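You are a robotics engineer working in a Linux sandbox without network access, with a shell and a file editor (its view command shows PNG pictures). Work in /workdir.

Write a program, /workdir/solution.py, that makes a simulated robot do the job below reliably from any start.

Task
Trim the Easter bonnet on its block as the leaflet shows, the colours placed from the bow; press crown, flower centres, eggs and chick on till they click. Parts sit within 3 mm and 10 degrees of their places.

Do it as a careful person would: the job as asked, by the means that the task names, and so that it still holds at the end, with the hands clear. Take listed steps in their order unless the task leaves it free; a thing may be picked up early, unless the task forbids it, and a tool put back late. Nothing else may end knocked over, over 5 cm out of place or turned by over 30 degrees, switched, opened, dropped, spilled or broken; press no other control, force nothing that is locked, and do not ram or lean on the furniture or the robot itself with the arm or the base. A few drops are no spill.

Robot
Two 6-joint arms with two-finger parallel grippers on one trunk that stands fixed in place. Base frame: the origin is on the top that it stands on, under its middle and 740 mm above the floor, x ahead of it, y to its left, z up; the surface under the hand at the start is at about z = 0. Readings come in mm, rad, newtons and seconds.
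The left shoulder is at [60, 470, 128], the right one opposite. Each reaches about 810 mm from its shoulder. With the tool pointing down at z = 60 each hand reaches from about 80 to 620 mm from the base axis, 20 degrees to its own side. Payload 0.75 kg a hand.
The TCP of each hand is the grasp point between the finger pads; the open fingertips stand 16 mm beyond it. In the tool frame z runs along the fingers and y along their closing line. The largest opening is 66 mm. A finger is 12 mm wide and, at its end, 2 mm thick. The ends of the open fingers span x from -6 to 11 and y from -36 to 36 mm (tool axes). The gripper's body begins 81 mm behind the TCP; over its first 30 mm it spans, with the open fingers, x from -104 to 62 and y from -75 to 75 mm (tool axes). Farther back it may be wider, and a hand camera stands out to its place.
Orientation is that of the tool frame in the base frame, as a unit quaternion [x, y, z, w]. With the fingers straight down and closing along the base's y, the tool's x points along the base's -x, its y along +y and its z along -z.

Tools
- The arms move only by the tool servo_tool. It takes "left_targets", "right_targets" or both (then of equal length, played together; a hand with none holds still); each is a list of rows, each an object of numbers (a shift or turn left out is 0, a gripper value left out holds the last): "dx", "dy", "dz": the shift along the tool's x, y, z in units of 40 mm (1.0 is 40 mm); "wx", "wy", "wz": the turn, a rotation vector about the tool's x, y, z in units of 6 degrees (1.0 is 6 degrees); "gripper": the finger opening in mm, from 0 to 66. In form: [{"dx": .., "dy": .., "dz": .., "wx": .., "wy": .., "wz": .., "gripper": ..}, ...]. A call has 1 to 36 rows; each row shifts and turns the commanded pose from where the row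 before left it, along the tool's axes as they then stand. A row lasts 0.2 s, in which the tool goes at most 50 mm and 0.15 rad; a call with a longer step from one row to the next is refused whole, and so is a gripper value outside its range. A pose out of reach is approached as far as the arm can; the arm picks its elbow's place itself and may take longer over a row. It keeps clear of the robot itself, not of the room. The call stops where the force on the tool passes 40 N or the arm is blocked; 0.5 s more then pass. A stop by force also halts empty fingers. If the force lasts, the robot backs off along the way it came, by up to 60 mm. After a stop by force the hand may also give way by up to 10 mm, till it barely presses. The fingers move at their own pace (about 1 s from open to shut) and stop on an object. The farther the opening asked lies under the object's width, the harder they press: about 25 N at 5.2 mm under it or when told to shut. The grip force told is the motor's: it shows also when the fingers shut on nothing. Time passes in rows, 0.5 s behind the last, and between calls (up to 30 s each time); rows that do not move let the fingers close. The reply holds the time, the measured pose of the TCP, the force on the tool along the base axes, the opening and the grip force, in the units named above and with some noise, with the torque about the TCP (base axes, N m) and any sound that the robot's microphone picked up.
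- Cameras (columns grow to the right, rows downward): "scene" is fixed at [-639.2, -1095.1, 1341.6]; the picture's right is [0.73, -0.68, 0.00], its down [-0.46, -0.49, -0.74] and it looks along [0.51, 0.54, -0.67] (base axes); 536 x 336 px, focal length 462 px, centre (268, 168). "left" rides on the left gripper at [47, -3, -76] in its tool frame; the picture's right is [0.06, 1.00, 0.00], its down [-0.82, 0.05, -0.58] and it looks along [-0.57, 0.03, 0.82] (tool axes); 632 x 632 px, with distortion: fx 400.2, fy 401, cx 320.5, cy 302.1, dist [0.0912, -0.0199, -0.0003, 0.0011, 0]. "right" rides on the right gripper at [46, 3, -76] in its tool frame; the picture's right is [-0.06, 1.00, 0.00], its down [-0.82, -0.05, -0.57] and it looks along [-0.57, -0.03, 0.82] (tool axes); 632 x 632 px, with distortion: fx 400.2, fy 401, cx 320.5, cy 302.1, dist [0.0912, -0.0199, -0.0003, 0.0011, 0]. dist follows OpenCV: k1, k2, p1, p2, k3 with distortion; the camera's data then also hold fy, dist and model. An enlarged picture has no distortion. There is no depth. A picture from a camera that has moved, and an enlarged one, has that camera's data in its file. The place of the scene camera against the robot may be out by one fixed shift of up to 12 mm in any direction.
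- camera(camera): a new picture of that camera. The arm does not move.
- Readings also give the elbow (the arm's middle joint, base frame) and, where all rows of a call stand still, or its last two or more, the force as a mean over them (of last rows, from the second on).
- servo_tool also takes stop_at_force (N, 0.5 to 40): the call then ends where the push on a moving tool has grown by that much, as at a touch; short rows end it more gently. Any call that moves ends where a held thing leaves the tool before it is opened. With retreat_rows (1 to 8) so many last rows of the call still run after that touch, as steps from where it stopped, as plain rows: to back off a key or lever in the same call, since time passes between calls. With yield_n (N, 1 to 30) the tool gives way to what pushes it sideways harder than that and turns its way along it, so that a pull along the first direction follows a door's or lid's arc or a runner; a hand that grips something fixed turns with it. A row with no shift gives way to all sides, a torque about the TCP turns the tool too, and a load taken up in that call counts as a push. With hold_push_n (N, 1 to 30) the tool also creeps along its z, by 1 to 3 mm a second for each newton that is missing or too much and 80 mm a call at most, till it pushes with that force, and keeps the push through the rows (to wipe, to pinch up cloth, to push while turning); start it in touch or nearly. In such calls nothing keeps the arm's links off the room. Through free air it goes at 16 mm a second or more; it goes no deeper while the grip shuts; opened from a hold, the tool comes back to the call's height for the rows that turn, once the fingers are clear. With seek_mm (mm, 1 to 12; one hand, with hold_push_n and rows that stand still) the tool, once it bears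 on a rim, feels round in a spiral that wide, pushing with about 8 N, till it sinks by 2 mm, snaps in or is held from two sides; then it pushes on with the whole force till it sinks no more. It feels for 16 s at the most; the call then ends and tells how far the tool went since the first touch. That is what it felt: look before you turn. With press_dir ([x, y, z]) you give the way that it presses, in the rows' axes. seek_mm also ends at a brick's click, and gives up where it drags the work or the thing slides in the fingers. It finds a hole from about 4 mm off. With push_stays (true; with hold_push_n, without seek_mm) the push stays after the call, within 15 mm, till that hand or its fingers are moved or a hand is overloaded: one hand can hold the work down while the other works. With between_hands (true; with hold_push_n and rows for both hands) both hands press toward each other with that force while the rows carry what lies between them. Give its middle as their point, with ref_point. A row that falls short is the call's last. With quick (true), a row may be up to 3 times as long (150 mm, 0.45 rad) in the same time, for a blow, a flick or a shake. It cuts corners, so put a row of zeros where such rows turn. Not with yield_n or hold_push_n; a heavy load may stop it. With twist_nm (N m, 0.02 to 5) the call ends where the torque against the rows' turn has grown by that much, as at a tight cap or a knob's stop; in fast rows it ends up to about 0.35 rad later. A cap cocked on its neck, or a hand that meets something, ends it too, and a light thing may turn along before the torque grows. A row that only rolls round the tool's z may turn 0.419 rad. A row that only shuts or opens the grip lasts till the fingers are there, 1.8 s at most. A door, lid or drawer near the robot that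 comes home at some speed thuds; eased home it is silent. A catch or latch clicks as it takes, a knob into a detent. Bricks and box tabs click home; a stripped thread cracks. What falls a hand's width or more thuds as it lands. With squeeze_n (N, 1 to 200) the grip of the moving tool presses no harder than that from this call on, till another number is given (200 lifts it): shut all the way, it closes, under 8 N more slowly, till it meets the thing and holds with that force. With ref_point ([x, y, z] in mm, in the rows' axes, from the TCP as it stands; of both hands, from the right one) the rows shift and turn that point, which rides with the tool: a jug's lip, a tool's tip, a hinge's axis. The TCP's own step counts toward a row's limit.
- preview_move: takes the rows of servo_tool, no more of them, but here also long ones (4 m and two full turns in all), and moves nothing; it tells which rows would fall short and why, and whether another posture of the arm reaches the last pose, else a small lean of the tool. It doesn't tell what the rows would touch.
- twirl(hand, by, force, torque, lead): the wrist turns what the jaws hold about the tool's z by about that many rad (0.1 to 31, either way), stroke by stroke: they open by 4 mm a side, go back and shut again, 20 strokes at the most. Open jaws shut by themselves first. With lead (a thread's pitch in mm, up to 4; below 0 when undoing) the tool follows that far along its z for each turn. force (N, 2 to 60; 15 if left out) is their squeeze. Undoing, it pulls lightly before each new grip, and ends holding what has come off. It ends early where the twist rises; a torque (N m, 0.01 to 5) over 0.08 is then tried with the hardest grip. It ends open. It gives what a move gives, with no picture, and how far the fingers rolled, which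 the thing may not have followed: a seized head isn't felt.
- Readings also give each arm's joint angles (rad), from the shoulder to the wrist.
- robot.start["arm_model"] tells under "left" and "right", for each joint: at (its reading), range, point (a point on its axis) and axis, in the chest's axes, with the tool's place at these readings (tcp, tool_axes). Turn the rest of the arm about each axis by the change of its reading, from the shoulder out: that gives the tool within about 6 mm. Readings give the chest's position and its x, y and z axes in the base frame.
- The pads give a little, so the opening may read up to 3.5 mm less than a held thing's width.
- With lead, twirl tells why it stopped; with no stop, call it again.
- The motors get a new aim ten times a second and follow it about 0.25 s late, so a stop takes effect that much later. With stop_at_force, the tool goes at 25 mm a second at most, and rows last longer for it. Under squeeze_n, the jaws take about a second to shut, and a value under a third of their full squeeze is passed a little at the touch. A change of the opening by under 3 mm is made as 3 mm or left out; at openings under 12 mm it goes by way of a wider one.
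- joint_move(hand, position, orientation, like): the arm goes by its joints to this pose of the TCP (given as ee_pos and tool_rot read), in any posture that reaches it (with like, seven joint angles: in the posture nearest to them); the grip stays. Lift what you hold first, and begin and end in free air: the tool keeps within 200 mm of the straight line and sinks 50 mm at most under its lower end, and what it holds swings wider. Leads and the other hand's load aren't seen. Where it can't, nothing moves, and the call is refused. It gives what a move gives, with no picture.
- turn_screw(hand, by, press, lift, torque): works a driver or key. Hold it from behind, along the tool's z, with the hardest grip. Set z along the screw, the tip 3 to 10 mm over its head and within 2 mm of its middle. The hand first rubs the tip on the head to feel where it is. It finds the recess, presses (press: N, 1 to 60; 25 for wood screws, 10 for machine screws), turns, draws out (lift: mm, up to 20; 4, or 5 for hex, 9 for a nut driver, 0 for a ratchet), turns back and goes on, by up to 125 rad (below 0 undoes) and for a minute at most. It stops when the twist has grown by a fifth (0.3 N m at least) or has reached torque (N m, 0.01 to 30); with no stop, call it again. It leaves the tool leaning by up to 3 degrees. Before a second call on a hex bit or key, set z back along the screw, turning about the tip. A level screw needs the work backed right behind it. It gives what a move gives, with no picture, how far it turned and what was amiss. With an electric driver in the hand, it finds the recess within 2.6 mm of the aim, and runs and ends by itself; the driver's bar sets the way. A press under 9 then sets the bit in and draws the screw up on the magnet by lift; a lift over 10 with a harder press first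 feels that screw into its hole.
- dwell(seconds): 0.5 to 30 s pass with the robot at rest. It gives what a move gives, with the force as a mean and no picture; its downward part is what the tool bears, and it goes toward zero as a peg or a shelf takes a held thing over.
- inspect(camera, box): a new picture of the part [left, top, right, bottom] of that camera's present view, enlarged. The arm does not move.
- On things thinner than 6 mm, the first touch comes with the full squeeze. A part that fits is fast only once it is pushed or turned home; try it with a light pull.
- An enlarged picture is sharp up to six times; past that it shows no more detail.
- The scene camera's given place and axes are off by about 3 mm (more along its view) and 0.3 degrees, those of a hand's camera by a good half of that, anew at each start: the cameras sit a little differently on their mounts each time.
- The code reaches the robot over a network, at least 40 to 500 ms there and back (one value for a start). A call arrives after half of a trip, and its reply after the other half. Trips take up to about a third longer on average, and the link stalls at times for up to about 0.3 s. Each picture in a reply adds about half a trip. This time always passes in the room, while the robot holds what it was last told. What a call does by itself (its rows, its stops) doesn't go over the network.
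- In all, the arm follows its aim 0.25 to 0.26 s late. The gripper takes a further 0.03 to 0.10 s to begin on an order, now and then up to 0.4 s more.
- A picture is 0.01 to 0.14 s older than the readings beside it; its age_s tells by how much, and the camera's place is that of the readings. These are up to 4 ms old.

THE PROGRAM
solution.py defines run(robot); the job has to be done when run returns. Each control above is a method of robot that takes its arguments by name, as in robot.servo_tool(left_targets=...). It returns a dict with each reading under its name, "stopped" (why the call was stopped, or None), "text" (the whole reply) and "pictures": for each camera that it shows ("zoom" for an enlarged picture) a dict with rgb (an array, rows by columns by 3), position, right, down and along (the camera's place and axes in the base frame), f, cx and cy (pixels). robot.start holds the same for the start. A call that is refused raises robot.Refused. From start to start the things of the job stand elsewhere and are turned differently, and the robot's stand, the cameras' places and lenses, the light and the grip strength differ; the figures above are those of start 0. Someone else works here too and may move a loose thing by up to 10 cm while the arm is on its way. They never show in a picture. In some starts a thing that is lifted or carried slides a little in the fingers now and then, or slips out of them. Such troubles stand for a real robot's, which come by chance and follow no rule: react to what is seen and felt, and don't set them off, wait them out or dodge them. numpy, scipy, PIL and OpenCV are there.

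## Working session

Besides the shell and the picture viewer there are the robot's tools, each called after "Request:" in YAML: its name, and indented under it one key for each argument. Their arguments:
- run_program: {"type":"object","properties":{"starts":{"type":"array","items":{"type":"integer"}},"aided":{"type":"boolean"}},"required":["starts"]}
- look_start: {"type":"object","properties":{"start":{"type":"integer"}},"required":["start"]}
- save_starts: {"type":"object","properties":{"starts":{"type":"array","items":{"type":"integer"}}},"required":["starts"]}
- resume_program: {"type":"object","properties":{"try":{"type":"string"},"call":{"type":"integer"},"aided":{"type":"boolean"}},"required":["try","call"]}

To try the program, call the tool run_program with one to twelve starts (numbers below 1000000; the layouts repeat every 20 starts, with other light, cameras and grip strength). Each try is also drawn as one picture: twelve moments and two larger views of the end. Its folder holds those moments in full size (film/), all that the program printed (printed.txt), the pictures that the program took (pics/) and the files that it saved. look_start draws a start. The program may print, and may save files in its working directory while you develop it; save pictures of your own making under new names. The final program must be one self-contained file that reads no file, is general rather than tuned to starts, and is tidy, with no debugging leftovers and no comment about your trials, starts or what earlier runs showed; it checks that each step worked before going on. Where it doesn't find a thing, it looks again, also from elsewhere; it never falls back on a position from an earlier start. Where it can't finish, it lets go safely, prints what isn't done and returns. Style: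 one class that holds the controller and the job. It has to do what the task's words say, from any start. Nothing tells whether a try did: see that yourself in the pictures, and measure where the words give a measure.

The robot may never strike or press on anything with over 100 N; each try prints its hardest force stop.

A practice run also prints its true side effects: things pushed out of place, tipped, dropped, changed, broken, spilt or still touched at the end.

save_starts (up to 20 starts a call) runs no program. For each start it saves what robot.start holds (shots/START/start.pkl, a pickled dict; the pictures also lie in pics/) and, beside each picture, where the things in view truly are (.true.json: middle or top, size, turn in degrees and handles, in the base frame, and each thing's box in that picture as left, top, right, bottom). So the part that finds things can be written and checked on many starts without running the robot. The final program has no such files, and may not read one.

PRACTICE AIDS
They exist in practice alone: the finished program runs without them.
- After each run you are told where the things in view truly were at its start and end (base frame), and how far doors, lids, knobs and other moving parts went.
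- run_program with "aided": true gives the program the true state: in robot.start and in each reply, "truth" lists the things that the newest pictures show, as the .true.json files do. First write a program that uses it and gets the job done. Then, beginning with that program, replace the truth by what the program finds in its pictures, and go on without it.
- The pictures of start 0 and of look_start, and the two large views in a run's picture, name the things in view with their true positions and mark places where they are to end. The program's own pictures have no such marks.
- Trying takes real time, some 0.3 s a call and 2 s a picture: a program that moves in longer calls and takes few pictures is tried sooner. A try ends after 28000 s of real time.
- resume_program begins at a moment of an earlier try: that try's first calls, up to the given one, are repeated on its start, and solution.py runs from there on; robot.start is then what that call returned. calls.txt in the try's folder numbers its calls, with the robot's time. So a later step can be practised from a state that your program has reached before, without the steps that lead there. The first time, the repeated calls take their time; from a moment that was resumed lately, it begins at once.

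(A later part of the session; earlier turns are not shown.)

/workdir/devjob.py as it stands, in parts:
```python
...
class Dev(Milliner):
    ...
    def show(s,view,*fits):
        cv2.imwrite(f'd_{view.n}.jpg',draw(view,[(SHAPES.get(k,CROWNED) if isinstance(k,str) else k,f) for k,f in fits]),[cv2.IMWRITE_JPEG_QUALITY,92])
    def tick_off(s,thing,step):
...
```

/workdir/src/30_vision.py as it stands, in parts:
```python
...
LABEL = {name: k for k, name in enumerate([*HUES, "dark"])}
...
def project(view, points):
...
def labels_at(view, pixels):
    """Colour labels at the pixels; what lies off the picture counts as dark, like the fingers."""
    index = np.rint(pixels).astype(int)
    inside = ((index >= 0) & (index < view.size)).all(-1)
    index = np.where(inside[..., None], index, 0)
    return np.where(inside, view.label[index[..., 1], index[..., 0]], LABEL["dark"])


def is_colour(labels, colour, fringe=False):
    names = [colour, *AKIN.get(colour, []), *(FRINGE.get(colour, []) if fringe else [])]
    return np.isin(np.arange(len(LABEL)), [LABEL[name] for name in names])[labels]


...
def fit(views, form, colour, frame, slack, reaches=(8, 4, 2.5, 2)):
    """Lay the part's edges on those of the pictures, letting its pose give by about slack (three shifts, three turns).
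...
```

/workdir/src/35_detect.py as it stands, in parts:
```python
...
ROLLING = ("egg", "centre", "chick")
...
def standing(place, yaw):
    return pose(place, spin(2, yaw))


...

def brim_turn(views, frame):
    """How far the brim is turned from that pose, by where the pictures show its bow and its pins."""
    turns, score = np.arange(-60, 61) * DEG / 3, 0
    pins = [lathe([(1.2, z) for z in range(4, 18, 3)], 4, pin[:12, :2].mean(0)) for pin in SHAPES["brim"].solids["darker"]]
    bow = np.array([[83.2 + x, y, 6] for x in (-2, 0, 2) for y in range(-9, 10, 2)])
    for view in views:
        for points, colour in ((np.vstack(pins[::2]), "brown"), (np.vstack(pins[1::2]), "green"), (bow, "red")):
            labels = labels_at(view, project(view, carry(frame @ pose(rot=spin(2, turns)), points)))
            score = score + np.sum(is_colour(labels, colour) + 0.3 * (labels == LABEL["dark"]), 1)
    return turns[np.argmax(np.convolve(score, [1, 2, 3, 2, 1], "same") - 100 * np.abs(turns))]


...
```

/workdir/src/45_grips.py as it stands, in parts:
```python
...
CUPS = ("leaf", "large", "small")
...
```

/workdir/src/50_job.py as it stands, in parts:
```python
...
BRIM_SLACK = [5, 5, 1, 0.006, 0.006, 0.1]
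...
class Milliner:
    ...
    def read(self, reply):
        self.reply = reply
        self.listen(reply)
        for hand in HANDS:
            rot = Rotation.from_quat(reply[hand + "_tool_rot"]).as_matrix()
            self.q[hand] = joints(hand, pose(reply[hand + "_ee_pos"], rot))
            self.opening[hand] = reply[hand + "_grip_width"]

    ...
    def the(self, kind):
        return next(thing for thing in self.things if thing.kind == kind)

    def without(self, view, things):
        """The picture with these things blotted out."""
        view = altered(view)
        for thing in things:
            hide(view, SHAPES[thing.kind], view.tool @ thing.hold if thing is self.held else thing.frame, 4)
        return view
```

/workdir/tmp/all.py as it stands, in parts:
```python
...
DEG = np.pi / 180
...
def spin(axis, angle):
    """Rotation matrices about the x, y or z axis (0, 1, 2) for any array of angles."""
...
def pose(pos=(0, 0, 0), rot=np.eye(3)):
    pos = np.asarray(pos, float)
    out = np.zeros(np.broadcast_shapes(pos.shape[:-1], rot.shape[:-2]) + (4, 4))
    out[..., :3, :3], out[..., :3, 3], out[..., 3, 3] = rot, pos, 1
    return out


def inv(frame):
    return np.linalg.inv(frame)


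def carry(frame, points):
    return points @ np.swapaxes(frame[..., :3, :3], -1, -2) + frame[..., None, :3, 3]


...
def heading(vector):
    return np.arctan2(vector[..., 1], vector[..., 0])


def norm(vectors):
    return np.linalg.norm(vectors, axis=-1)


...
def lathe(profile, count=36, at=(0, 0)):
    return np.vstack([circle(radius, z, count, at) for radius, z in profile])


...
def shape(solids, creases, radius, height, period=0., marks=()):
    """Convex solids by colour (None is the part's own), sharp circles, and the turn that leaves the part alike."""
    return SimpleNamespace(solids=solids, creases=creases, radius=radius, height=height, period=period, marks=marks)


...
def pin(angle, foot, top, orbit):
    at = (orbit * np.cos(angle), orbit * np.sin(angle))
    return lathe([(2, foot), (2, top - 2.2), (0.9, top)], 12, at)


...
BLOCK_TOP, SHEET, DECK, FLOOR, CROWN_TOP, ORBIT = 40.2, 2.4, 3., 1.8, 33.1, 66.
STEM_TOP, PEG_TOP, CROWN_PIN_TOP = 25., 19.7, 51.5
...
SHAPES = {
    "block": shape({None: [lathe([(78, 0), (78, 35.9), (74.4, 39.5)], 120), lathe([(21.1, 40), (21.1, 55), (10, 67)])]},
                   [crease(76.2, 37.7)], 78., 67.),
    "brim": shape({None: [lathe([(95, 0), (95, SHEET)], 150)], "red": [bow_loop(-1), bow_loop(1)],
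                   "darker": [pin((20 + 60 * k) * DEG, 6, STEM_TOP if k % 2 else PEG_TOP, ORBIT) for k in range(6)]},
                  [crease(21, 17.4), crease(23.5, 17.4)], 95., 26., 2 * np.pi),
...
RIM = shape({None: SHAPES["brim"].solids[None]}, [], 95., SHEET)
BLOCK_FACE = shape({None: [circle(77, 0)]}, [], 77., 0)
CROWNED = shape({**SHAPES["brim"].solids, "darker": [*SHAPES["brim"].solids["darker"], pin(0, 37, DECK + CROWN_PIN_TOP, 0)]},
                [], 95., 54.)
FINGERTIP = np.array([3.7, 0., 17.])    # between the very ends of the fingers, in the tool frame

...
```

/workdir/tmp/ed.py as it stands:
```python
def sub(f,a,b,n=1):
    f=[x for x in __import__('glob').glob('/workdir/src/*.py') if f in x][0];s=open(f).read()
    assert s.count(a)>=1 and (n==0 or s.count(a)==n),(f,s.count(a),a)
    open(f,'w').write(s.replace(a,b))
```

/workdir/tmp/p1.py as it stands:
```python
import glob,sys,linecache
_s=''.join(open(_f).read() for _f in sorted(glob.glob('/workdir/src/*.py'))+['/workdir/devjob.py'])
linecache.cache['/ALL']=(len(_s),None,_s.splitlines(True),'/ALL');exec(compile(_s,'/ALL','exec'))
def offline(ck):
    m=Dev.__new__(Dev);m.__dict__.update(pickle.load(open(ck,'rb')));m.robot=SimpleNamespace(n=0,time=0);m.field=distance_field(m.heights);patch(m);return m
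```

```bash
cd /workdir && cat src/55_look.py src/60_plan.py
```

```text
    def isolate(self, view, thing, placed=True):
        """The picture without the things that could be taken for this one by their colour, nor what it lies under."""
        view = self.without(view, [other for other in self.things if other is not thing and other.known != LOST
                                   and other.kind != "brim" and is_colour(LABEL[other.sort[1]], thing.sort[1])])
        if placed and thing.kind != "block" and middle(thing.kind, thing.frame)[2] < 30:
            hide(view, RIM if self.the("brim").step else BLOCK_FACE, shifted(self.the("block").frame, UP * (BLOCK_TOP - 2)))
        return view

    def look_at(self, place, distance, earlier=(), wish=None, ignored=()):
        """A clear picture of the place from that far: along other lines than the earlier views, or along the wished one."""
        room, hollow, options = self.room(), self.room(*ignored, hollow=True), []
        leans, rolls = np.meshgrid(np.arange(-30, 46, 15) * DEG, np.arange(-150, 151, 25) * DEG)
        for hand in HANDS:
            rot = downward(heading(place - SHOULDER[hand]), leans.ravel()) @ spin(2, rolls.ravel())
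            sight = rot @ unit(np.array([-0.4, 0, 1]))
            tools = pose(place - sight * distance - rot @ self.mounts[hand][:3, 3], rot)
            q = self.solve(tools, hand)
            rays = place - sight[:, None, None] * np.arange(12, 100, 8)[:, None, None]
            blocked = np.clip((10 - clearance(hollow, rays)) / 8, 0, 1)
            cost = norm((q - self.q[hand]) * [1.5, 1.5, 1, 0.5, 0.5, 0.35]) + 3 * (hand != self.hand) + 1.5 * blocked.sum(1)
            cost += 0.2 / np.maximum(self.leeway(q, hand), 0.01) + 6 * np.maximum(sight[:, 2] + 0.8, 0)
            cost += sum(10 * np.maximum(0.7 - norm(sight - unit(place - view.frame[:3, 3])), 0) for view in earlier)
            cost += 0 if wish is None else 10 * norm(sight - unit(wish))
            able = (self.leeway(q, hand) > 0.08) & (leeway_in(room, tools, hand_balls(WIDEST)) > 12)
            options += [(cost[k], hand, q[k]) for k in np.flatnonzero(able)]
        if not options and distance < 300:
            return self.look_at(place, distance + 50, earlier, wish, ignored)
        if options:
            _, hand, q = min(options, key=lambda option: option[0])
            self.use(hand)
            self.travel(q, WIDEST)
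        return self.look()

    def refit(self, thing):
        """Find the resting thing anew from here, about as it was. False if it isn't seen so."""
        view, form, colour = self.isolate(self.look(), thing), SHAPES[thing.kind], thing.sort[1]
        starts = [thing.frame, search(view, form, colour, [thing.frame], 8)[1][0]]
        fits = [fit([view], form, colour, start, [4, 4, 1.2, 0.02, 0.02, 0.05], (12, 6, 4, 2.5, 2)) for start in starts]
        best = max((judge([view], thing.sort, found) for found in fits), key=lambda found: found.quality)
        self.note("refit", thing.kind, best.share, best.filled, gap(best.frame, thing.frame) * [1, 1, 1, 57, 57, 57], best.shown, round(tilt(best.frame) / DEG))
        self.show(view, (thing.kind, best.frame))
        if best.quality < max(0.25, 0.5 - 0.1 * len(self.failed)) or thing.kind == "centre" and not self.failed and belied(view, best.frame):
            return False
        thing.frame = best.frame
        return True

    def borne(self, thing, frame):
        """Whether the part can rest in that pose: it is not in the air or in the table, nor a picture on a leaflet."""
        place, low = middle(thing.kind, frame), levels(thing.kind, frame).min()
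        fall = min(low, clearance(self.room(thing), np.r_[place[:2], low][None]))
        return low > -12 and fall < 15 and self.heights[cell_of(place + [23, 0, 0])] <= CLUTTER_HEIGHT

    def inspect(self, thing, least=0.35):
        """Look at the thing from two sides, to learn just how it lies. False if it isn't there."""
        form, place, views = SHAPES[thing.kind], middle(thing.kind, thing.frame), []
        for _ in range(2):
            view = self.look_at(place, 135 + 1.4 * form.radius, views, ignored=[thing])
            views.append(self.isolate(view, thing))
        found = examine(views, thing.sort, np.r_[place[:2], max(levels(thing.kind, thing.frame).min(), 0)], 28, tumbled=True)
        if found:
            self.note("inspect", thing.sort, found.share, found.filled, found.quality, middle(thing.kind, found.frame), round(tilt(found.frame) / DEG), levels(thing.kind, found.frame).min())
            for view in views:
                self.show(view, (thing.kind, found.frame))
        if not found or found.quality < least or not self.borne(thing, found.frame):
            return False
        thing.frame, thing.known = found.frame, SURE
        if thing.kind == "chick" and tilt(thing.frame) < 0.4:
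            self.face(thing, views)
        return True

    def face(self, chick, views):
        """Learn which way the standing chick looks, from a picture of its face."""
        for _ in range(4):
            view, frame = max(views, key=lambda view: toward_beak(view, chick.frame)[1]), chick.frame
            for slack in (0.01, 0.01, 0.06):
                frame, clearness = toward_beak(view, frame)
                frame = fit([view], SHAPES["chick"], "gold", frame, [3, 3, 0.7, slack, slack, 0.001], (6, 4, 2.5, 2)).frame
            chick.frame, head = frame, carry(frame, HEAD[None])[0]
            self.note("face", len(views), clearness, heading(chick.frame[:3, 0]) / DEG, tilt(frame) / DEG)
            self.show(view, ("chick", chick.frame))
            if clearness > 0.35 and unit(view.frame[:3, 3] - head) @ frame[:3, 0] > 0.2:
                break
            earlier, wish = ([], -UP - 0.7 * frame[:3, 0]) if clearness > 0.2 else (views, None)
            views.append(self.look_at(head, 140, earlier, wish, [chick]))

    def sweep(self, place):
        """Pictures of the table round the place, then under the bonnet's brim, then all over."""
        views, block = [], self.the("block").frame[:3, 3]
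        for _ in range(3):
            views.append(self.look_at(place, 290, views))
            yield views[-1]
        for way in circle(1, 0, 5):
            yield self.look_at(block + 85 * way + 20 * UP, 220, wish=-way - UP)
        for hand in sorted(HANDS, key=lambda hand: hand != self.hand):
            for where in LOOKOUTS:
                self.use(hand)
                self.travel(lookout(hand, *where), WIDEST)
                yield self.look()

    def locate(self, thing):
        """Make sure of how the thing lies; if it isn't where it was, search for it."""
        if thing.known != LOST and self.inspect(thing):
            return
        thing.known, tried = LOST, []
        sorts = [sort for sort in COUNT if sort[1] == thing.sort[1]]
        for view in self.sweep(np.r_[thing.frame[:2, 3], 20]):
            sightings = spot(self.isolate(view, thing, False), sorts, 0, True, self.the("block").frame[:3, 3])
            self.note("sweep", thing.sort, *[(found.sort[0], round(found.quality, 2), middle(found.sort[0], found.frame).round(), round(tilt(found.frame) / DEG)) for found in sightings])
            self.show(view, *[(found.sort[0], found.frame) for found in sightings])
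            for found in sorted(sightings, key=lambda found: -found.quality):
                before = sum(clash(found, other) for other in tried)
                if found.sort == thing.sort and self.borne(thing, found.frame) and before < 3:
                    thing.frame = found.frame
                    if self.inspect(thing, 0.32 - 0.07 * before):
                        return self.unmap(thing)
                    tried.append(found)
        raise RuntimeError(f"the {thing.sort[1]} {thing.kind} is nowhere to be seen")

    def unmap(self, thing):
        """Take the thing off the map, if it was put down there as clutter."""
        form, place = SHAPES[thing.kind], middle(thing.kind, thing.frame)
        if self.heights[cell_of(place)] == CLUTTER_HEIGHT:
            paint(self.heights, circle(form.radius + form.height, 0, at=place), levels(thing.kind, thing.frame).min(), np.minimum)
            self.field = distance_field(self.heights)

    def check_hold(self, view):
        """Find anew how the part sits in the fingers."""
        thing, local = self.held, altered(view, frame=self.mounts[self.hand])
        form, colour = SHAPES[thing.kind], thing.sort[1]
        if thing.kind in SOFT:
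            form = squashed(form, thing.hold[1, :3], min(1, (self.opening[self.hand] + 1.7) / thing.width))

        def fitted(start, slack):
            return judge([local], thing.sort, fit([local], form, colour, start, slack, (12, 6, 4, 2.5, 2)), form)

        fits = [fitted(thing.hold, [2, 0.7, 1, 0.02, 0.08, 0.05])]
        if fits[0].quality < 0.8 * thing.hold_quality:
            pivot = pose(FINGERTIP - UP * 5)
            swung = pivot @ pose(rot=spin(1, np.arange(-70, 71, 10) * DEG)) @ inv(pivot) @ thing.hold
            scores, starts = map(np.concatenate, zip(*(search(local, form, colour, [start], 10) for start in swung)))
            fits += [fitted(start, [4, 0.7, 4, 0.05, 0.15, 0.1]) for start in starts[np.argsort(-scores)[:4]]]
            self.note("searched")
        found = max(fits, key=lambda found: found.quality)
        self.note("hold", found.share, found.filled, gap(found.frame, thing.hold) * [1, 1, 1, 57, 57, 57], self.opening[self.hand])
        self.show(view, (form, view.tool @ found.frame))
        if self.opening[self.hand] < 0.4 * thing.width or found.filled < 0.5 or found.quality < 0.25:
            thing.known = ROUGH
            raise RuntimeError("the part isn't in the fingers as it was")
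        thing.hold, thing.hold_quality = found.frame, found.quality

    def move_bonnet(self, frame):
        """Take that for the brim's pose, and so for that of the block and all that sits on it."""
        self.the("brim").frame = frame
        self.the("block").frame = pose(frame[:3, 3] * [1, 1, 0])
        for thing in self.things:
            if thing.step:
                thing.frame = self.seat(thing.step)

    def check_bonnet(self, views):
        """Find the brim on the block anew, near to where it was. False if the pictures don't show it there."""
        brim, held = self.the("brim"), [self.held] if self.held else []
        on_top = [thing for thing in self.things if thing.step and thing is not brim]
        frame = standing([*brim.frame[:2, 3], BLOCK_TOP], heading(brim.frame[:3, 0]))
        masked = [self.without(view, on_top + held) for view in views]
        rim = fit(masked, RIM, "straw", frame, BRIM_SLACK, (16, 8, 4, 2))
        frame = standing([*rim.frame[:2, 3], BLOCK_TOP], heading(frame[:3, 0]) + brim_turn(masked, rim.frame))
        masked = [self.without(view, [thing for thing in on_top if thing.kind in ROLLING] + held) for view in views]
        found = fit(masked, CROWNED if self.the("crown").step else SHAPES["brim"], "straw", frame, BRIM_SLACK, (6, 3, 2, 2))
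        self.note("bonnet", rim.share, rim.points, gap(found.frame, brim.frame) * [1, 1, 1, 57, 57, 57], found.frame[2, 3])
        self.show(views[-1], ("bonnet", found.frame), *([(self.held.kind, views[-1].tool @ self.held.hold)] if self.held else []))
        if rim.share > 0.4:
            self.move_bonnet(found.frame)
        return rim.share > 0.4

    def review(self):
        """Make sure of where the block stands, and of where the bow of the brim on it points."""
        block, brim, views = self.the("block"), self.the("brim"), []
        if not brim.step:
            return self.locate(block)
        for _ in range(5):
            view = self.look_at(brim.frame[:3, 3], 270, views)
            views.append(view)
            level = standing([*brim.frame[:2, 3], BLOCK_TOP], heading(brim.frame[:3, 0]))
            starts = level, search(view, RIM, "straw", [level], 110)[1][0]
            rim = max((fit([view], RIM, "straw", start, BRIM_SLACK, (24, 12, 6, 3, 2)) for start in starts), key=lambda rim: rim.points)
            frame = toward_bow(view, rim.frame)
            self.note("review", rim.share, rim.points, frame is not None and gap(frame, brim.frame) * [1, 1, 1, 57, 57, 57])
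            if frame is not None and rim.share > 0.3:
                self.move_bonnet(frame)
                if self.check_bonnet([view]):
                    block.known = SURE
                    return
        if not self.the("crown").step:
            brim.step, brim.known = None, LOST
        raise RuntimeError("the brim and its bow aren't to be seen on the block")

    def in_place(self, thing, step):
        """Whether the part is where the step wants it, or needs only to be pressed down."""
        off = gap(thing.frame, self.seat(step, thing.frame))
        twisted = thing.kind in (*CUPS, "chick") and abs(off[5]) > min(5 + len(self.failed), 8) * DEG
        self.note("in_place", thing.kind, off * [1, 1, 1, 57, 57, 57])
        return (norm(off[:2]) < 4 and -4 < off[2] < (8 if thing.kind in CLICKING else 3)
                and tilt(thing.frame) < 8 * DEG and not twisted)

    def check_seat(self, thing, step):
        """Whether the part that was just let go is seen to sit in its place."""
        view, seat = self.look(), self.seat(step, thing.frame)
        if not self.check_bonnet([self.without(view, [thing])]):
            return False
        view = self.without(view, [self.the("crown")] * (thing.kind == "band"))
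        found = fit([view], SHAPES[thing.kind], thing.sort[1], seat, [3, 3, 1.5, 0.05, 0.05, 0.2], (12, 6, 4, 2.5, 2))
        self.note("seat", thing.kind, judge([view], thing.sort, found).share, found.filled)
        self.show(view, (thing.kind, found.frame))
        thing.frame = found.frame
        return judge([view], thing.sort, found).quality > 0.45 and self.in_place(thing, step)

    def check_below(self, view, step):
        """Make sure that the part is still there on which this step's part is to lie."""
        for thing in sorted(self.stack(step), key=lambda thing: thing.frame[2, 3])[-1:]:
            share = coloured(self.without(view, [self.held]), thing.sort, thing.frame)
            self.note("below", thing.sort, share)
            if share is not None and share < 0.15:
                thing.step, thing.known = None, LOST
                raise RuntimeError(f"the {thing.sort[1]} {thing.kind} is gone from its place")

    # ------------------------------------------------------------ planning

    def effort(self, hand, tools, openings, room):
        """What it costs the hand to work at these poses: near its limits, leaning, close to things or where it has failed."""
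        cost, able = np.full(len(tools), np.inf), np.flatnonzero(lean_of(tools) < MAX_LEAN)
        openings = np.broadcast_to(openings, len(tools))[able]
        spare = np.minimum(*(self.leeway(self.solve(shifted(tools[able], UP * lift), hand), hand) for lift in (0, HOVER + 10)))
        for opening in np.unique(openings[spare > 0.04]):
            mine = (spare > 0.04) & (openings == opening)
            chosen = tools[able[mine]]
            free = leeway_in(room, chosen, hand_balls(opening))
            cost[able[mine]] = 0.4 / spare[mine] + 3 * lean_of(chosen) ** 2 + np.where(free > -4.5, 5 * np.exp(-free / 2), np.inf)
        for tool in (tool for which, tool in self.failed if which == hand):
            cost += 5 * np.exp(-(norm(tools[:, :3, 3] - tool[:3, 3]) / 20) ** 2 - (angle_between(tools, tool) / 0.4) ** 2)
        return cost

    def room_for(self, thing, hollow=False):
        """All that is in the way of taking the part: not what lies in it, nor the flowers that it lies in."""
        return self.room(thing, *(other for other in self.things if rides(thing, other) or rides(other, thing)), hollow=hollow)

    def takings(self, thing, frame):
        """For each hand, the grips on the part in that pose, its width in them and their cost; of a held part, its hold."""
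        if thing is self.held and frame is thing.frame:
            return {self.hand: ((frame @ inv(thing.hold))[None], np.array([thing.width]), np.zeros(1))}
        tools, widths = grips(thing.kind, frame)
        room, options = self.room_for(thing), {}
        lifts = np.array([0, 3, 6] if frame is thing.frame and tilt(frame) > 0.5 else [0])
        end_on = (np.abs((tools[:, :3, 2] - 0.47 * tools[:, :3, 0]) @ frame[:3, 2]) > 0.95) * (tilt(frame) > 1)
        for hand in HANDS:
            costs = np.array([self.effort(hand, shifted(tools, UP * lift), astride(widths), room) + lift ** 2 / 3 for lift in lifts])
            cost = costs.min(0) + 2 * end_on + 0.3 * (hand != self.hand)
            options[hand] = shifted(tools, np.outer(lifts[costs.argmin(0)], UP)), widths, cost
        return options

    def best_move(self, thing, frame, goals, onward, room, seating=False):
        """The cheapest way to take the part from that pose and put it at one of the goals, each with its onward cost."""
        best = SimpleNamespace(cost=np.inf)
        for hand, (tools, widths, taking) in self.takings(thing, frame).items():
            able = np.flatnonzero(taking < best.cost)
            puts = goals[:, None] @ inv(frame) @ tools[able]
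            cost = self.effort(hand, puts.reshape(-1, 4, 4), np.tile(astride(widths[able], 5), len(goals)), room)
            cost = cost.reshape(puts.shape[:2]) + taking[able] + np.reshape(onward, (-1, 1))
            cost += 0.1 * np.arccos(np.clip(np.sum(puts[..., :3, 1] * tools[able, :3, 1], -1), -1, 1))
            if seating:
                cost += np.where(lean_of(puts) < SEAT_LEAN + 0.1 * bool(self.held), 10 * lean_of(puts) ** 2, np.inf)
            if cost.size and cost.min() < best.cost:
                goal, k = np.unravel_index(cost.argmin(), cost.shape)
                best = SimpleNamespace(cost=cost.min(), hand=hand, tool=tools[able[k]], width=widths[able[k]], goal=goals[goal],
                                       seating=seating)
        return best

    def free_spots(self, thing, count=7):
        """Open places on the table, away from the bonnet but near to it and to the part."""
        spots = np.array([[x, y, 0.] for x in range(110, 480, 15) for y in range(-330, 560, 15)])
        room, block = self.room(thing), self.the("block").frame[:3, 3]
        free = np.minimum(clearance(room, spots[:, None]), norm(spots - block) - 105)
        score = np.minimum(free, 75) - 0.07 * (norm(spots - block) + norm(spots - thing.frame[:3, 3]))
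        chosen = []
        for k in np.argsort(-score):
            if free[k] >= min(SHAPES[thing.kind].radius + 12, free.max()) and all(norm(spots[k] - spot) > 90 for spot in chosen):
                chosen.append(spots[k])
        return np.array(chosen[:count])

    def stack(self, step):
        """The cups that are on this step's pin."""
        return [thing for thing in self.things if thing.step and thing.step[1] == step[1] and thing.kind in (*CUPS, "nest")]

    def seat(self, step, like=None):
        """Where the step's part belongs; of the poses that are right, the one most like the given one."""
        brim = self.the("brim")
        frame = seat_of(step, brim.frame if brim.step else pose(self.the("block").frame[:3, 3] + UP * BLOCK_TOP))
        return frame if like is None else most_like(variants(step[0][0], frame), like)

    def plan(self, thing, step):
        """The part's next move: to its seat if it is due, else upright onto the table, else to lie better than it does."""
        kind, due = thing.kind, thing.sort == step[0]
        step = next(own for own in [step, *STEPS] if own[0] == thing.sort)
        seats, room, seat_room = variants(kind, self.seat(step)), self.room(thing), self.room(thing, *self.stack(step))
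        moves = [self.best_move(thing, thing.frame, seats, 0, seat_room, True)] if due else []
        if moves and moves[0].cost < (np.inf if kind == "brim" else 12):
            return moves[0]
        spots, yaws = self.free_spots(thing), np.arange(24) * np.pi / 12
        onward = [6 + min(self.best_move(thing, standing(spot, 0), seats, 0, seat_room, True).cost, 25) for spot in spots]
        uprights = np.array([standing(spot, yaws) for spot in spots])
        moves.append(self.best_move(thing, thing.frame, uprights.reshape(-1, 4, 4), np.repeat(onward, len(yaws)), room))
        if min(move.cost for move in moves) > 30 and tilt(thing.frame) > 0.5:
            for k in np.argsort(onward)[:3]:
                if kind in ROLLING:
                    goals = tipped(kind, thing.frame, LYING[kind], spots[k], yaws[::2])
                    later = [6 + self.best_move(thing, goal, uprights[k], onward[k], room).cost for goal in goals]
                else:
                    tips = np.linspace(0.4, tilt(thing.frame), 6)
                    goals = tipped(kind, thing.frame, tips, spots[k], yaws[::2, None]).reshape(-1, 4, 4)
                    later = np.tile(onward[k] + 10 + 12 * tips, 12)
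                moves.append(self.best_move(thing, thing.frame, goals, later, room))
        self.note("plan", np.array([move.cost for move in moves]))
        return min(moves, key=lambda move: move.cost)

    def plan_nudge(self, thing):
        """The hand, and the two ends of a stroke of its shut fingers that pushes the part toward open ground."""
        form, place = SHAPES[thing.kind], middle(thing.kind, thing.frame)
        size, floor = max(form.radius, form.height / 2), max(levels(thing.kind, thing.frame).min(), 0)
        full, solid, hollow = self.room(), self.room_for(thing), self.room_for(thing, True)
        rots = downward(np.arange(12)[:, None] * np.pi / 6, np.array([0, 25, 45]) * DEG).reshape(-1, 3, 3)
        options = []
        for way, (back, ahead) in product(circle(1, 0, 24), ((size + 7, 30), (size + 7, 60), (60, 60))):
            track = place + np.outer(np.linspace(10, ahead, 5), way)
            tight = max(0, min(form.radius, form.height / 2) - 3 - clearance(hollow, track))
            gain = min(clearance(solid, track[-1:]) - size, 25) - 5 * tight
            tips = np.r_[place[:2], floor + 6] + np.outer(np.linspace(-back, ahead - size, 6), way)
            tools = pose(tips[:, None] - rots @ FINGERTIP, rots)
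            for hand in HANDS:
                costs = self.effort(hand, tools[1:].reshape(-1, 4, 4), 0, hollow).reshape(5, -1).max(0)
                costs += self.effort(hand, tools[0], 0, full)
                options.append((costs.min() - gain, hand, *tools[[0, -1], costs.argmin()]))
        cost, *stroke = min(options, key=lambda option: option[0])
        self.note("nudge", cost, place, stroke[0], gap(stroke[2], stroke[1])[:3], lean_of(stroke[1]) / DEG)
        if cost == np.inf:
            raise RuntimeError(f"the {thing.sort[1]} {thing.kind} can't be reached")
        return stroke
```

```bash
cd /workdir && cat src/65_handle.py
```

```text
    # ------------------------------------------------------------ handling

    def pick(self, thing, move):
        """Look at the part from close by, take it and lift it. False if it wasn't as expected."""
        def grip_on_it():
            return most_like(grips(thing.kind, thing.frame)[0], move.tool)

        self.use(move.hand)
        tool, lift = move.tool, UP * (move.tool[2, 3] - grip_on_it()[2, 3])
        above = UP * (np.max(posts_of(thing)[:1 if thing.kind == "crown" else None, 3]) + 6 - carry(tool, FINGERTIP[None])[0, 2])
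        self.travel(self.near(shifted(tool, UP * (110 if thing.kind == "brim" else HOVER))), astride(move.width))
        for stage in range(4):
            if not self.refit(thing):
                return False
            aimed, tool = tool, shifted(grip_on_it(), lift)
            if norm(gap(tool, move.tool)[:3]) > 12:
                return False
            if stage and norm(gap(tool, aimed)[:2]) < 1:
                break
            self.settle(shifted(tool, above), tolerance=0.7)
        left = self.lower(tool)
        self.relax()
        if left > 3 + (len(self.failed) > 1) or not self.refit(thing):
            self.note("not down", left)
            return False
        self.grip(SOFT.get(thing.kind))
        self.note("gripped", thing.kind, left, self.opening[self.hand], self.reply[self.hand + "_finger_force"], gap(self.tool(), tool)[:3])
        if not (0.6 if thing.kind in SOFT else 0.85) * move.width - 2 < self.opening[self.hand] < move.width + 4:
            self.set_fingers(astride(move.width), 2)
            return False
        self.held, thing.hold, thing.hold_quality, thing.width = thing, inv(self.tool()) @ thing.frame, 0.7, move.width
        thing.hold[1, 3] -= middle(thing.kind, thing.hold)[1]
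        self.rise(30)
        self.check_hold(self.look())
        return True

    def nudge(self, thing):
        """Push a part that can't be gripped where it lies."""
        hand, start, end = self.plan_nudge(thing)
        self.failed.append((hand, start))
        self.use(hand)
        self.travel(self.near(shifted(start, UP * HOVER)))
        self.grip()
        self.settle(shifted(start, UP * 25), tolerance=1.5)
        thing.known = ROUGH
        if self.lower(start) < 5:
            thing.frame = shifted(thing.frame, 0.5 * gap(end, start)[:3])
            self.glide(end, 4, may_stop=True)
            self.glide(start, 8)
        self.rise(HOVER)

    def let_go(self, height=HOVER):
        """Open the fingers a little and draw them off upward."""
        self.relax()
        thing, self.held = self.held, None
        thing.frame, thing.known = self.tool() @ thing.hold, ROUGH
        self.set_fingers(max(self.opening[self.hand] + 4.5, thing.width + 3.5), 2)
        self.rise(height, 7)

    def put(self, goal):
        """Set the held part down on the table."""
        thing = self.held
        self.travel(self.near(shifted(goal, UP * 25) @ inv(thing.hold)))
        if thing.known == SURE:
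            self.check_hold(self.look())
        tool = goal @ inv(thing.hold)
        if lean_of(tool) > MAX_LEAN + 0.1:
            return
        self.settle(shifted(tool, UP * 8), tolerance=5)
        left = self.lower(tool, 1.)
        self.note("put", left, gap(self.tool() @ thing.hold, goal) * [1, 1, 1, 57, 57, 57])
        steady = thing.known == SURE and left < 3 and tilt(goal) < 0.01 and thing.kind != "chick"
        self.let_go(35)
        if steady:
            thing.frame, thing.known = standing([*thing.frame[:2, 3], 0], heading(thing.frame[:3, 0])), SURE

    def set_down(self):
        """Lay the held part on the table, however it sits in the fingers."""
        thing, spots = self.held, self.free_spots(self.held)
        tools = pose(spots + UP * 60, downward(heading(spots - SHOULDER[self.hand])))
        tool = tools[np.argmin(self.effort(self.hand, tools, WIDEST, self.room()))]
        fall = min(levels(thing.kind, tool @ thing.hold).min(), carry(tool, FINGERTIP[None])[0, 2] - 3)
        self.put(shifted(tool @ thing.hold, -UP * fall))

    def sighting(self, tool, point):
        """The tool's pose, shifted sideways so that its camera sees the point past what it holds."""
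        camera, ray = (tool @ self.mounts[self.hand])[:3, 3], tool[:3, 2] - 0.1 * tool[:3, 0]
        return shifted(tool, point - camera - ray * (point[2] - camera[2]) / ray[2])

    def slip_on(self, step, goal):
        """Bring the held part over its pin or post and lower it to its seat. False if it doesn't get there."""
        thing, (height, tip, _) = self.held, SEATS[self.held.kind]
        on_brim, clear, views = thing.kind != "brim", tip - height, []
        misses = sum(norm((tool @ thing.hold - goal)[:3, 3]) < 8 for _, tool in self.failed)
        aside = spin(2, 2.4 * misses)[:, 0] * np.clip(misses - 1, 0, 1.5)

        def seat(lift):
            return shifted(self.seat(step, goal), UP * lift + aside * (lift > 0))

        def over(lift):
            return seat(lift) @ inv(thing.hold)

        for stage in range(2):
            if stage:
                self.travel(self.near(over(clear + 20)))
                self.glide(over(clear + 10))
            else:
                outlooks = np.array([self.near(self.sighting(over(clear + lift), seat(clear)[:3, 3]) if on_brim else over(clear + lift))
                                     for lift in range(23, 100, 8)])
                self.travel(outlooks[np.argmax(np.minimum(self.headroom(outlooks), 12))])
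            views.append(self.look())
            self.check_hold(views[-1])
            if on_brim and not self.check_bonnet(views) and stage:
                self.the("block").known = ROUGH
                return False
            if lean_of(over(0)) > SEAT_LEAN + 0.15:
                return False
        self.check_below(views[0], step)
        self.settle(over(clear + 5), thing.hold[:3, 3])
        self.lower(over(clear - 8))
        self.check_hold(self.look())
        off = gap(self.tool() @ thing.hold, seat(clear - 8))
        self.note("entered", off * [1, 1, 1, 57, 57, 57], self.reply[self.hand + "_force"])
        if off[2] < 4 and norm(off[3:5]) < 0.15:
            left = self.lower(over(0), 1.5) if thing.kind != "chick" else 0
            self.note("lowered", left, gap(self.tool(), over(0)) * [1, 1, 1, 57, 57, 57], self.reply[self.hand + "_force"])
            if left < 7 or self.clicked:
                return True
        self.rise(over(clear + 15)[2, 3] - self.tool()[2, 3], 5)
        if not on_brim:
            self.the("block").known = ROUGH
        return False

    def press(self):
        """Push down, harder and harder, till there is a click."""
        start = self.tool()
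        for _ in range(12):
            if self.clicked or self.reply[self.hand + "_force"][2] > 32 or start[2, 3] - self.tool()[2, 3] > 10:
                break
            if not self.sink(3, may_stop=True):
                break
            self.note("press", gap(self.tool(), start)[:3], self.reply[self.hand + "_force"])

    def tap(self, thing, step):
        """Press the part on its pin home with the fingertips. True if it clicked."""
        point, opening = CLICKING[thing.kind]
        rots = downward(np.arange(24)[:, None] * np.pi / 12, LEANS[[0, 1, 3]]).reshape(-1, 3, 3)

        def tools():
            return pose(carry(thing.frame, point[None]) - rots @ FINGERTIP, rots)

        room = self.room(thing, *self.stack(step))
        costs = [self.effort(hand, tools(), opening, room) + 10 * lean_of(tools()) ** 2 + (hand != self.hand) for hand in HANDS]
        side, k = np.unravel_index(np.argmin(costs), np.shape(costs))
        self.failed.append((HANDS[side], tools()[k]))
        self.use(HANDS[side])
        self.travel(self.near(shifted(tools()[k], UP * HOVER)))
        self.clicked = False
        self.refit(thing)
        self.set_fingers(opening, 2, squeeze_n=200)
        self.settle(shifted(tools()[k], UP * 5), tolerance=0.7)
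        self.lower(tools()[k], 1.)
        self.press()
        self.relax()
        self.rise(35)
        return self.clicked

    # ------------------------------------------------------------ the steps

    def undone(self):
        return [step for step in STEPS if all(thing.step != step for thing in self.things)]

    def tick_off(self, thing, step):
        thing.frame, thing.step, thing.known, self.failed = self.seat(step, thing.frame), step, SURE, []
        if thing.kind == "brim":
            self.the("block").known = ROUGH
        self.note("DONE", step)

    def next_part(self, step):
        """The part to deal with next: one astray on the bonnet or under its brim, else the step's own or what lies in that."""
        block = self.the("block").frame[:3, 3]
        loose = [thing for thing in self.things if not thing.step and thing.kind != "block"]
        own = [thing for thing in loose if thing.sort == step[0]]
        urgent = [thing for thing in own if thing.known == LOST]
        urgent += [thing for thing in loose if thing.known != LOST and thing.kind != "brim"
                   and norm((middle(thing.kind, thing.frame) - block)[:2]) < 95 + SHAPES[thing.kind].radius]
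        thing = urgent[0] if urgent else own[0] if len(own) == 1 else min(own, key=lambda thing: self.plan(thing, step).cost)
        return next((other for other in loose if LOST not in (thing.known, other.known) and rides(other, thing)), thing)

    def fetch(self, step):
        """With empty hands, do what the step calls for next: look for its part, press it home, free it or pick it up."""
        thing = self.next_part(step)
        if thing.known != SURE:
            self.locate(thing)
        elif thing.sort == step[0] and self.in_place(thing, step):
            if thing.kind in CLICKING and not any(self.tap(thing, step) for _ in range(3)):
                print(f"The {thing.sort[1]} {thing.kind} was pressed hard, but no click was heard.")
            self.tick_off(thing, step)
        else:
            move, place = self.plan(thing, step), middle(thing.kind, thing.frame)
            misses = sum(norm(tool[:3, 3] - place) < 45 for _, tool in self.failed)
            self.note("move", step, thing.sort, move.cost, *([move.hand, move.seating, lean_of(move.tool) / DEG, tilt(move.goal) / DEG] if move.cost < np.inf else []), place, tilt(thing.frame) / DEG)
            if move.cost > 90 or misses % 5 == 4:
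                return self.nudge(thing)
            self.failed.append((move.hand, move.tool))
            if self.pick(thing, move):
                self.failed.pop()
            else:
                thing.known = ROUGH
                self.rise(35)

    def deliver(self, step):
        """Seat the held part, or put it down where it can be taken better."""
        thing, self.clicked = self.held, False
        move = self.plan(thing, step) if thing.known == SURE == self.the("block").known else None
        if move is None or move.cost == np.inf:
            self.set_down()
        elif not move.seating:
            self.put(move.goal)
        elif not self.slip_on(step, move.goal):
            self.failed.append((self.hand, move.goal @ inv(thing.hold)))
        else:
            if thing.kind in CLICKING and thing.kind != "chick" and not self.clicked:
                self.grip()
                self.press()
            self.let_go()
            if self.clicked if thing.kind in CLICKING else thing.kind == "brim" or self.check_seat(thing, step):
                self.tick_off(thing, step)

    def recover(self):
        """After a mishap, feel whether the part is still in the fingers, and draw the hand up."""
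        thing = self.held
        if thing:
            self.set_fingers(0, 8)
            if self.opening[self.hand] < 0.4 * thing.width:
                self.held, thing.frame, thing.known = None, self.tool() @ thing.hold, LOST
                self.set_fingers(astride(thing.width, 4), 2)
        self.rise(30)
        if self.held and thing.known == SURE:
            self.check_hold(self.look())

    def trim(self):
        """Work through the steps, till all are done or one of them has had all its tries."""
        spent, shaken = Counter(), False
        while (steps := self.undone()) and spent[steps[0]] < PATIENCE:
            spent[steps[0]] += 1
            try:
                if shaken:
                    shaken = False
                    self.recover()
                elif self.held:
                    self.deliver(steps[0])
                elif self.the("block").known != SURE:
                    self.review()
                else:
                    self.fetch(steps[0])
            except MISHAPS + (self.robot.Refused,) as mishap:
                self.note("MISHAP", mishap, self.held and self.held.sort, self.tool()[:3, 3])
                spent[steps[0]] += 4
                shaken = True

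    def work(self):
        """The whole job; at its end the hands are empty and clear."""
        try:
            self.start_up()
            self.survey()
            self.trim()
            if self.held:
                self.set_down()
            self.travel(lookout(self.hand, *HOME), WIDEST)
        except MISHAPS + (self.robot.Refused,) as mishap:
            print("Stopped:", mishap)
        for (kind, colour), _ in self.undone():
            print(f"Not done: the {colour} {kind} isn't in its place.")


def run(robot):
    Milliner(robot).work()
```

```bash
cd /workdir && cat tmp/crop.py tmp/ed.py tmp/ent.py lg.sh && ls runs | tail -15 && grep -c bonnet runs/050_start*/printed.txt && du -sh runs && df -h . | tail -1
```

```text
__name__='x';exec(open('/workdir/tmp/lay.py').read())
def loadv(run,n,m=None):
    d=pickle.load(open(f'/workdir/runs/{run}/v_{n}.pkl','rb'))
    if m is None:
        cks=sorted(glob.glob(f'/workdir/runs/{run}/ck_*.pkl'),key=lambda f:int(f.split('_')[-1][:-4]))
        m=Dev.__new__(Dev);m.__dict__.update(pickle.load(open(cks[0],'rb')));m.robot=SimpleNamespace(n=0,time=0)
    m.hand,m.opening,m.things,m.held=d['hand'],d['opening'],d['things'],d['held']
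    p=dict(d['pic'],rgb=cv2.imdecode(d['png'],1));v=m.place_view(m.view_of(m.hand,p));v.n=n;v.truth=d['truth'];v.raw=p['rgb']
    return m,v
def crop(v,pt,mm=28,out=256,img=None):
    u=project(v,np.array(pt)[None])[0];r=mm*v.focal[0]/norm(pt-v.frame[:3,3]);s=out/(2*r)
    M=np.array([[s,0,out/2-s*u[0]],[0,s,out/2-s*u[1]]])
    return cv2.warpAffine(v.raw[:,:,::-1].copy() if img is None else img,M,(out,out),flags=cv2.INTER_CUBIC if img is None else cv2.INTER_NEAREST)
def grid(ims,cols,f='/workdir/tmp/m.png'):
    while len(ims)%cols: ims.append(np.zeros_like(ims[0]))
    cv2.imwrite(f,np.vstack([np.hstack(ims[k:k+cols]) for k in range(0,len(ims),cols)]))
def txt(im,t): cv2.putText(im,str(t),(3,13),0,0.42,(0,0,255),1,cv2.LINE_AA);return im
def sub(f,a,b,n=1):
    f=[x for x in __import__('glob').glob('/workdir/src/*.py') if f in x][0];s=open(f).read()
    assert s.count(a)>=1 and (n==0 or s.count(a)==n),(f,s.count(a),a)
    open(f,'w').write(s.replace(a,b))
import sys,glob,re,numpy as np
np.set_printoptions(precision=1,suppress=True,linewidth=200)
tot=0;bad=0
for f in sorted(glob.glob(f'runs/{sys.argv[1]}_start*/printed.txt')):
    L=[l for l in open(f) if l.strip()];kind=''
    for i,l in enumerate(L):
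        if ' gripped ' in l: kind=l.split('gripped')[1].split()[0]
        if ' entered ' in l:
            num=lambda s:np.array([float(x) for x in re.findall(r'-?\d+\.?\d*',s)])
            e=num(l.split('entered')[1]);s=[x for x in L[i-4:i] if 'settled' in x]
            tot+=1
            if e[2]>3 or np.hypot(*e[:2])>2.3 or np.hypot(*e[3:5])>6:
                bad+=1;print(f[5:-12],l.split(']')[0],kind,e[:6],e[8],'settled',num(s[-1].split('settled')[1]) if s else '', [x.split(']',1)[1].strip()[:12] for x in L[i+1:i+2]])
print(tot,bad)
#!/bin/bash
# lg.sh RUN FROM TO [exclude]
grep -v '^ *$' /workdir/runs/$1/printed.txt | sed 's/np.float64//g; s/array//g; s/  */ /g; s/[()'"'"']//g' | awk -v a=$2 -v b=$3 '{s=$0; sub(/^ *\[/,"",s); n=s+0; if (n>=a && n<=b) print}' | grep -v "${4:-checkpoint}" | cut -c1-${W:-150}
050_start14
050_start15
050_start18
050_start19
050_start2
050_start3
050_start4
050_start7
050_start8
051_start0
051_start15
051_start2
051_start3
051_start4
051_start8
runs/050_start0/printed.txt:11
runs/050_start11/printed.txt:6
runs/050_start12/printed.txt:27
runs/050_start14/printed.txt:0
runs/050_start15/printed.txt:72
runs/050_start18/printed.txt:60
runs/050_start19/printed.txt:10
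runs/050_start2/printed.txt:48
runs/050_start3/printed.txt:18
runs/050_start4/printed.txt:54
runs/050_start7/printed.txt:6
runs/050_start8/printed.txt:24
5.8G	runs
/dev/vda        252G  7.7G   74G  10% /
```

```bash
cd /workdir && grep -E "bonnet|DONE" runs/050_start2/printed.txt | tail -40 | cut -c1-170
```

```text
[386 949s l] bonnet 0.98 244.0 [ 0.    0.05  0.   -0.04 -0.    0.02] 40.42
[397 969s l] bonnet 0.98 150.0 [ 0.05  0.5   0.03  0.   -0.04 -0.35] 40.45
[397 969s l] DONE (('leaf', 'green'), 320)
[414 1024s r] bonnet 0.94 46.0 [ 0.97 -0.56 -0.8   0.17  0.21 -0.51] 39.65
[417 1029s r] bonnet 0.97 87.0 [-0.25  0.17 -0.04 -0.38 -0.18 -0.01] 39.61
[433 1058s r] bonnet 0.95 54.0 [ 0.1   0.4   0.13  0.24  0.16 -4.46] 39.74
[453 1103s r] bonnet 0.97 104.0 [ 0.15 -0.82 -0.08  0.41  0.01  6.15] 39.66
[456 1107s r] bonnet 0.94 257.0 [ 0.15 -0.54 -0.1   0.28  0.02  0.2 ] 39.56
[469 1128s r] bonnet 0.96 131.0 [ 0.26  0.3  -0.13 -0.1  -0.04  0.98] 39.43
[469 1128s r] DONE (('large', 'pink'), 80)
[511 1226s l] bonnet 0.95 72.0 [-0.55  0.85  0.94 -0.46 -0.11  0.64] 40.37
[514 1231s l] bonnet 0.98 137.0 [-0.21  0.11  0.23 -0.33 -0.3  -0.8 ] 40.6
[533 1269s l] bonnet 0.97 85.0 [ 0.27 -0.53 -0.24  0.3   0.22  0.01] 40.36
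[533 1269s l] DONE (('large', 'lilac'), 200)
[548 1300s l] bonnet 0.97 104.0 [-0.09  0.78 -0.03 -0.2   0.04 -0.39] 40.32
[551 1304s l] bonnet 0.98 240.0 [-0.09 -0.2   0.17  0.26 -0.17  0.36] 40.49
[565 1333s l] bonnet 0.98 143.0 [-0.02 -0.07 -0.13 -0.15 -0.02 -0.05] 40.37
[565 1333s l] DONE (('large', 'purple'), 320)
[580 1370s r] bonnet 0.95 69.0 [ 0.3  -0.28 -1.04  0.14  0.44 -0.04] 39.33
[583 1376s r] bonnet 0.98 120.0 [-0.   -0.02 -0.24 -0.05 -0.07  0.12] 39.09
[604 1416s r] bonnet 0.96 73.0 [0.11 0.74 0.36 0.09 0.05 0.57] 39.46
[604 1416s r] DONE (('small', 'purple'), 80)
[708 1676s l] bonnet 0.94 109.0 [ 0.12 -1.8   0.87 -0.13 -0.11  1.51] 40.32
[711 1682s l] bonnet 0.95 212.0 [-0.03  0.03  0.05 -0.06  0.01 -0.02] 40.37
[726 1707s l] bonnet 0.97 110.0 [-0.4   0.06  0.08  0.05 -0.16 -1.  ] 40.45
[726 1707s l] DONE (('small', 'white'), 200)
[742 1755s r] bonnet 0.82 14.0 [-0.33 -1.4   0.21 -0.05  0.22  0.44] 40.66
[745 1759s r] bonnet 0.93 38.0 [ 0.03 -0.01 -0.01 -0.06 -0.01 -0.  ] 40.65
[760 1785s r] bonnet 0.92 36.0 [ 0.28  0.81 -0.12  0.01  0.09 -0.31] 40.53
[760 1785s r] DONE (('small', 'pink'), 320)
[803 1920s r] bonnet 0.96 73.0 [-0.24  0.81 -1.29  0.28 -0.01 -0.1 ] 39.24
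[806 1925s r] bonnet 0.98 133.0 [ 0.04 -0.07 -0.04  0.2  -0.11  0.21] 39.2
[825 1960s r] DONE (('centre', 'gold'), 80)
[874 2107s l] bonnet 0.97 100.0 [ 1.2   1.64  1.28 -0.37 -0.05  0.16] 40.48
[877 2112s l] bonnet 0.97 222.0 [-0.13  0.19  0.01 -0.24  0.   -0.26] 40.49
[895 2145s l] DONE (('centre', 'gold'), 200)
[979 2384s l] bonnet 0.83 15.0 [-0.02 -1.29 -0.05  0.52 -0.07 -0.71] 40.45
[982 2389s l] bonnet 0.9 46.0 [-0.2  -0.03  0.28 -0.19  0.02 -6.03] 40.73
[1056 2565s l] bonnet 0.1 5.0 [-4.79 -1.53 -1.44 -0.02 -0.03 -2.28] 39.28
[1059 2570s l] bonnet 0.04 8.0 [-1.96 -1.56 -0.61  0.06  0.05 -5.43] 40.11
```

```bash
cd /workdir && cat tmp/lay.py | head -20; cat > tmp/e.py <<'EOF'
exec(open('/workdir/tmp/ed.py').read())
sub('20_','''CROWNED = shape({**SHAPES["brim"].solids, "darker": [*SHAPES["brim"].solids["darker"], pin(0, 37, DECK + CROWN_PIN_TOP, 0)]},
                [], 95., 54.)
''','''CROWN_HEAD = shape({None: [lathe([(27.5, 13.1), (27.5, 25.4), (25.4, CROWN_TOP)], 60)]}, [], 27.5, CROWN_TOP)
''')
sub('35_','''def brim_turn(views, frame):
    """How far the brim is turned from that pose, by where the pictures show its bow and its pins."""
    turns, score = np.arange(-60, 61) * DEG / 3, 0
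    pins = [lathe([(1.2, z) for z in range(4, 18, 3)], 4, pin[:12, :2].mean(0)) for pin in SHAPES["brim"].solids["darker"]]
    bow = np.array([[83.2 + x, y, 6] for x in (-2, 0, 2) for y in range(-9, 10, 2)])
    for view in views:
        for points, colour in ((np.vstack(pins[::2]), "brown"), (np.vstack(pins[1::2]), "green"), (bow, "red")):
            labels = labels_at(view, project(view, carry(frame @ pose(rot=spin(2, turns)), points)))
            score = score + np.sum(is_colour(labels, colour) + 0.3 * (labels == LABEL["dark"]), 1)
    return turns[np.argmax(np.convolve(score, [1, 2, 3, 2, 1], "same") - 100 * np.abs(turns))]
''','''def trimmed(brim, things):
    """The shape of the brim with the flowers and eggs among these things on it, and with the pins that still show."""
    solids = {None: RIM.solids[None], "red": SHAPES["brim"].solids["red"], "darker": []}
    frames = [inv(brim.frame) @ thing.frame for thing in things]
    for thing, frame in zip(things, frames):
        if thing.kind in (*CUPS, "egg"):
            solids.setdefault(thing.sort[1], []).extend(carry(frame, solid) for solid in SHAPES[thing.kind].solids[None])
    capped = [frame[:2, 3] for thing, frame in zip(things, frames) if thing.kind in (*ROLLING, "small")]
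    pins = SHAPES["brim"].solids["darker"] + [pin(0, 41, DECK + CROWN_PIN_TOP, 0)] * any(thing.kind == "crown" for thing in things)
    solids["darker"] = [solid for solid in pins if all(norm(solid[0, :2] - place) > 10 for place in capped)]
    return shape({tint: group for tint, group in solids.items() if group}, [], 95., 54.)


def brim_turn(views, form, frame):
    """How far the brim of that shape is turned from that pose, by where the pictures show the colours of all that is on it."""
    turns, score = np.arange(-45, 46) * DEG / 3, 0
    marks = {tint: np.vstack(solids) for tint, solids in form.solids.items() if tint not in (None, "darker", "red")}
    marks = {tint: points[::len(points) // 150] for tint, points in marks.items()}
    marks["red"] = np.array([[83.2 + x, y, 6] for x in (-2, 0, 2) for y in range(-9, 10, 2)])
    for place in (solid[:12, :2].mean(0) for solid in form.solids.get("darker", [])):
        colour = "green" if round((heading(place) / DEG - 20) / 60) % 2 else "brown"
        if norm(place) > 1:
            marks[colour] = np.vstack([*marks.get(colour, []), lathe([(1.2, z) for z in range(4, 18, 3)], 4, place)])
    for view in views:
        for colour, points in marks.items():
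            labels = labels_at(view, project(view, carry(frame @ pose(rot=spin(2, turns)), points)))
            right, hidden = is_colour(labels, colour), labels == LABEL["dark"]
            score = score + np.sum(right + hidden * right.sum() / (np.sum(~hidden) + 1), 1)
    return turns[np.argmax(np.convolve(np.pad(score, 2, "edge"), [1, 2, 3, 2, 1], "valid") - 300 * np.abs(turns))]
''')
sub('55_','''        frame = standing([*rim.frame[:2, 3], BLOCK_TOP], heading(frame[:3, 0]) + brim_turn(masked, rim.frame))
        masked = [self.without(view, [thing for thing in on_top if thing.kind in ROLLING] + held) for view in views]
        found = fit(masked, CROWNED if self.the("crown").step else SHAPES["brim"], "straw", frame, BRIM_SLACK, (6, 3, 2, 2))
''','''        form, frame = trimmed(brim, on_top), standing([*rim.frame[:2, 3], BLOCK_TOP], heading(frame[:3, 0]))
        masked = [self.without(view, [thing for thing in on_top if thing.kind in ("centre", "chick")] + held) for view in views]
        frame = frame @ pose(rot=spin(2, brim_turn(masked, form, frame)))
        found = fit(masked, form, "straw", frame, BRIM_SLACK, (6, 3, 2, 2))
''')
sub('55_','self.show(views[-1], ("bonnet", found.frame)','self.show(views[-1], (form, found.frame)')
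EOF
cp -r src old/src_c; python tmp/e.py; sed -i 's/SHAPES.get(k,CROWNED)/SHAPES[k]/' devjob.py
```

```text
import sys;sys.argv_=sys.argv;sys.argv=sys.argv[:1]
exec(open('/workdir/tmp/p1.py').read());sys.argv=sys.argv_
def rundir(s): return f'/workdir/runs/{"044" if s<8 else "043"}_start{s}'
def raw(s):
    r=pickle.load(open(rundir(s)+'/raw.pkl','rb'))
    return r
NAMES={'block':'block','brim':'brim','crown':'crown','hatband':'band','nest':'nest','leaf':'leaf','large':'large','small':'small','centre':'centre','chick':'chick','egg':'egg'}
def truth(s):
    out=[]
    r=raw(s)
    for tr in [r['start'].get('truth')]+[x[3] for x in r['raw']]:
        for t in tr or []:
            c=np.array(t.get('centre',t.get('top')))
            if not any(o['name']==t['name'] and norm(o['c']-c)<8 for o in out): out.append(dict(t,c=c))
    return out
def kind_of(name): return next((v for k,v in NAMES.items() if k in name.split()),None)
def mapimg(m,sc=2):
    h=m.heights
    im=cv2.applyColorMap(np.uint8(np.clip(h,0,100)*2.5),cv2.COLORMAP_BONE)
    im=cv2.resize(im,None,fx=sc,fy=sc,interpolation=cv2.INTER_NEAREST)
```

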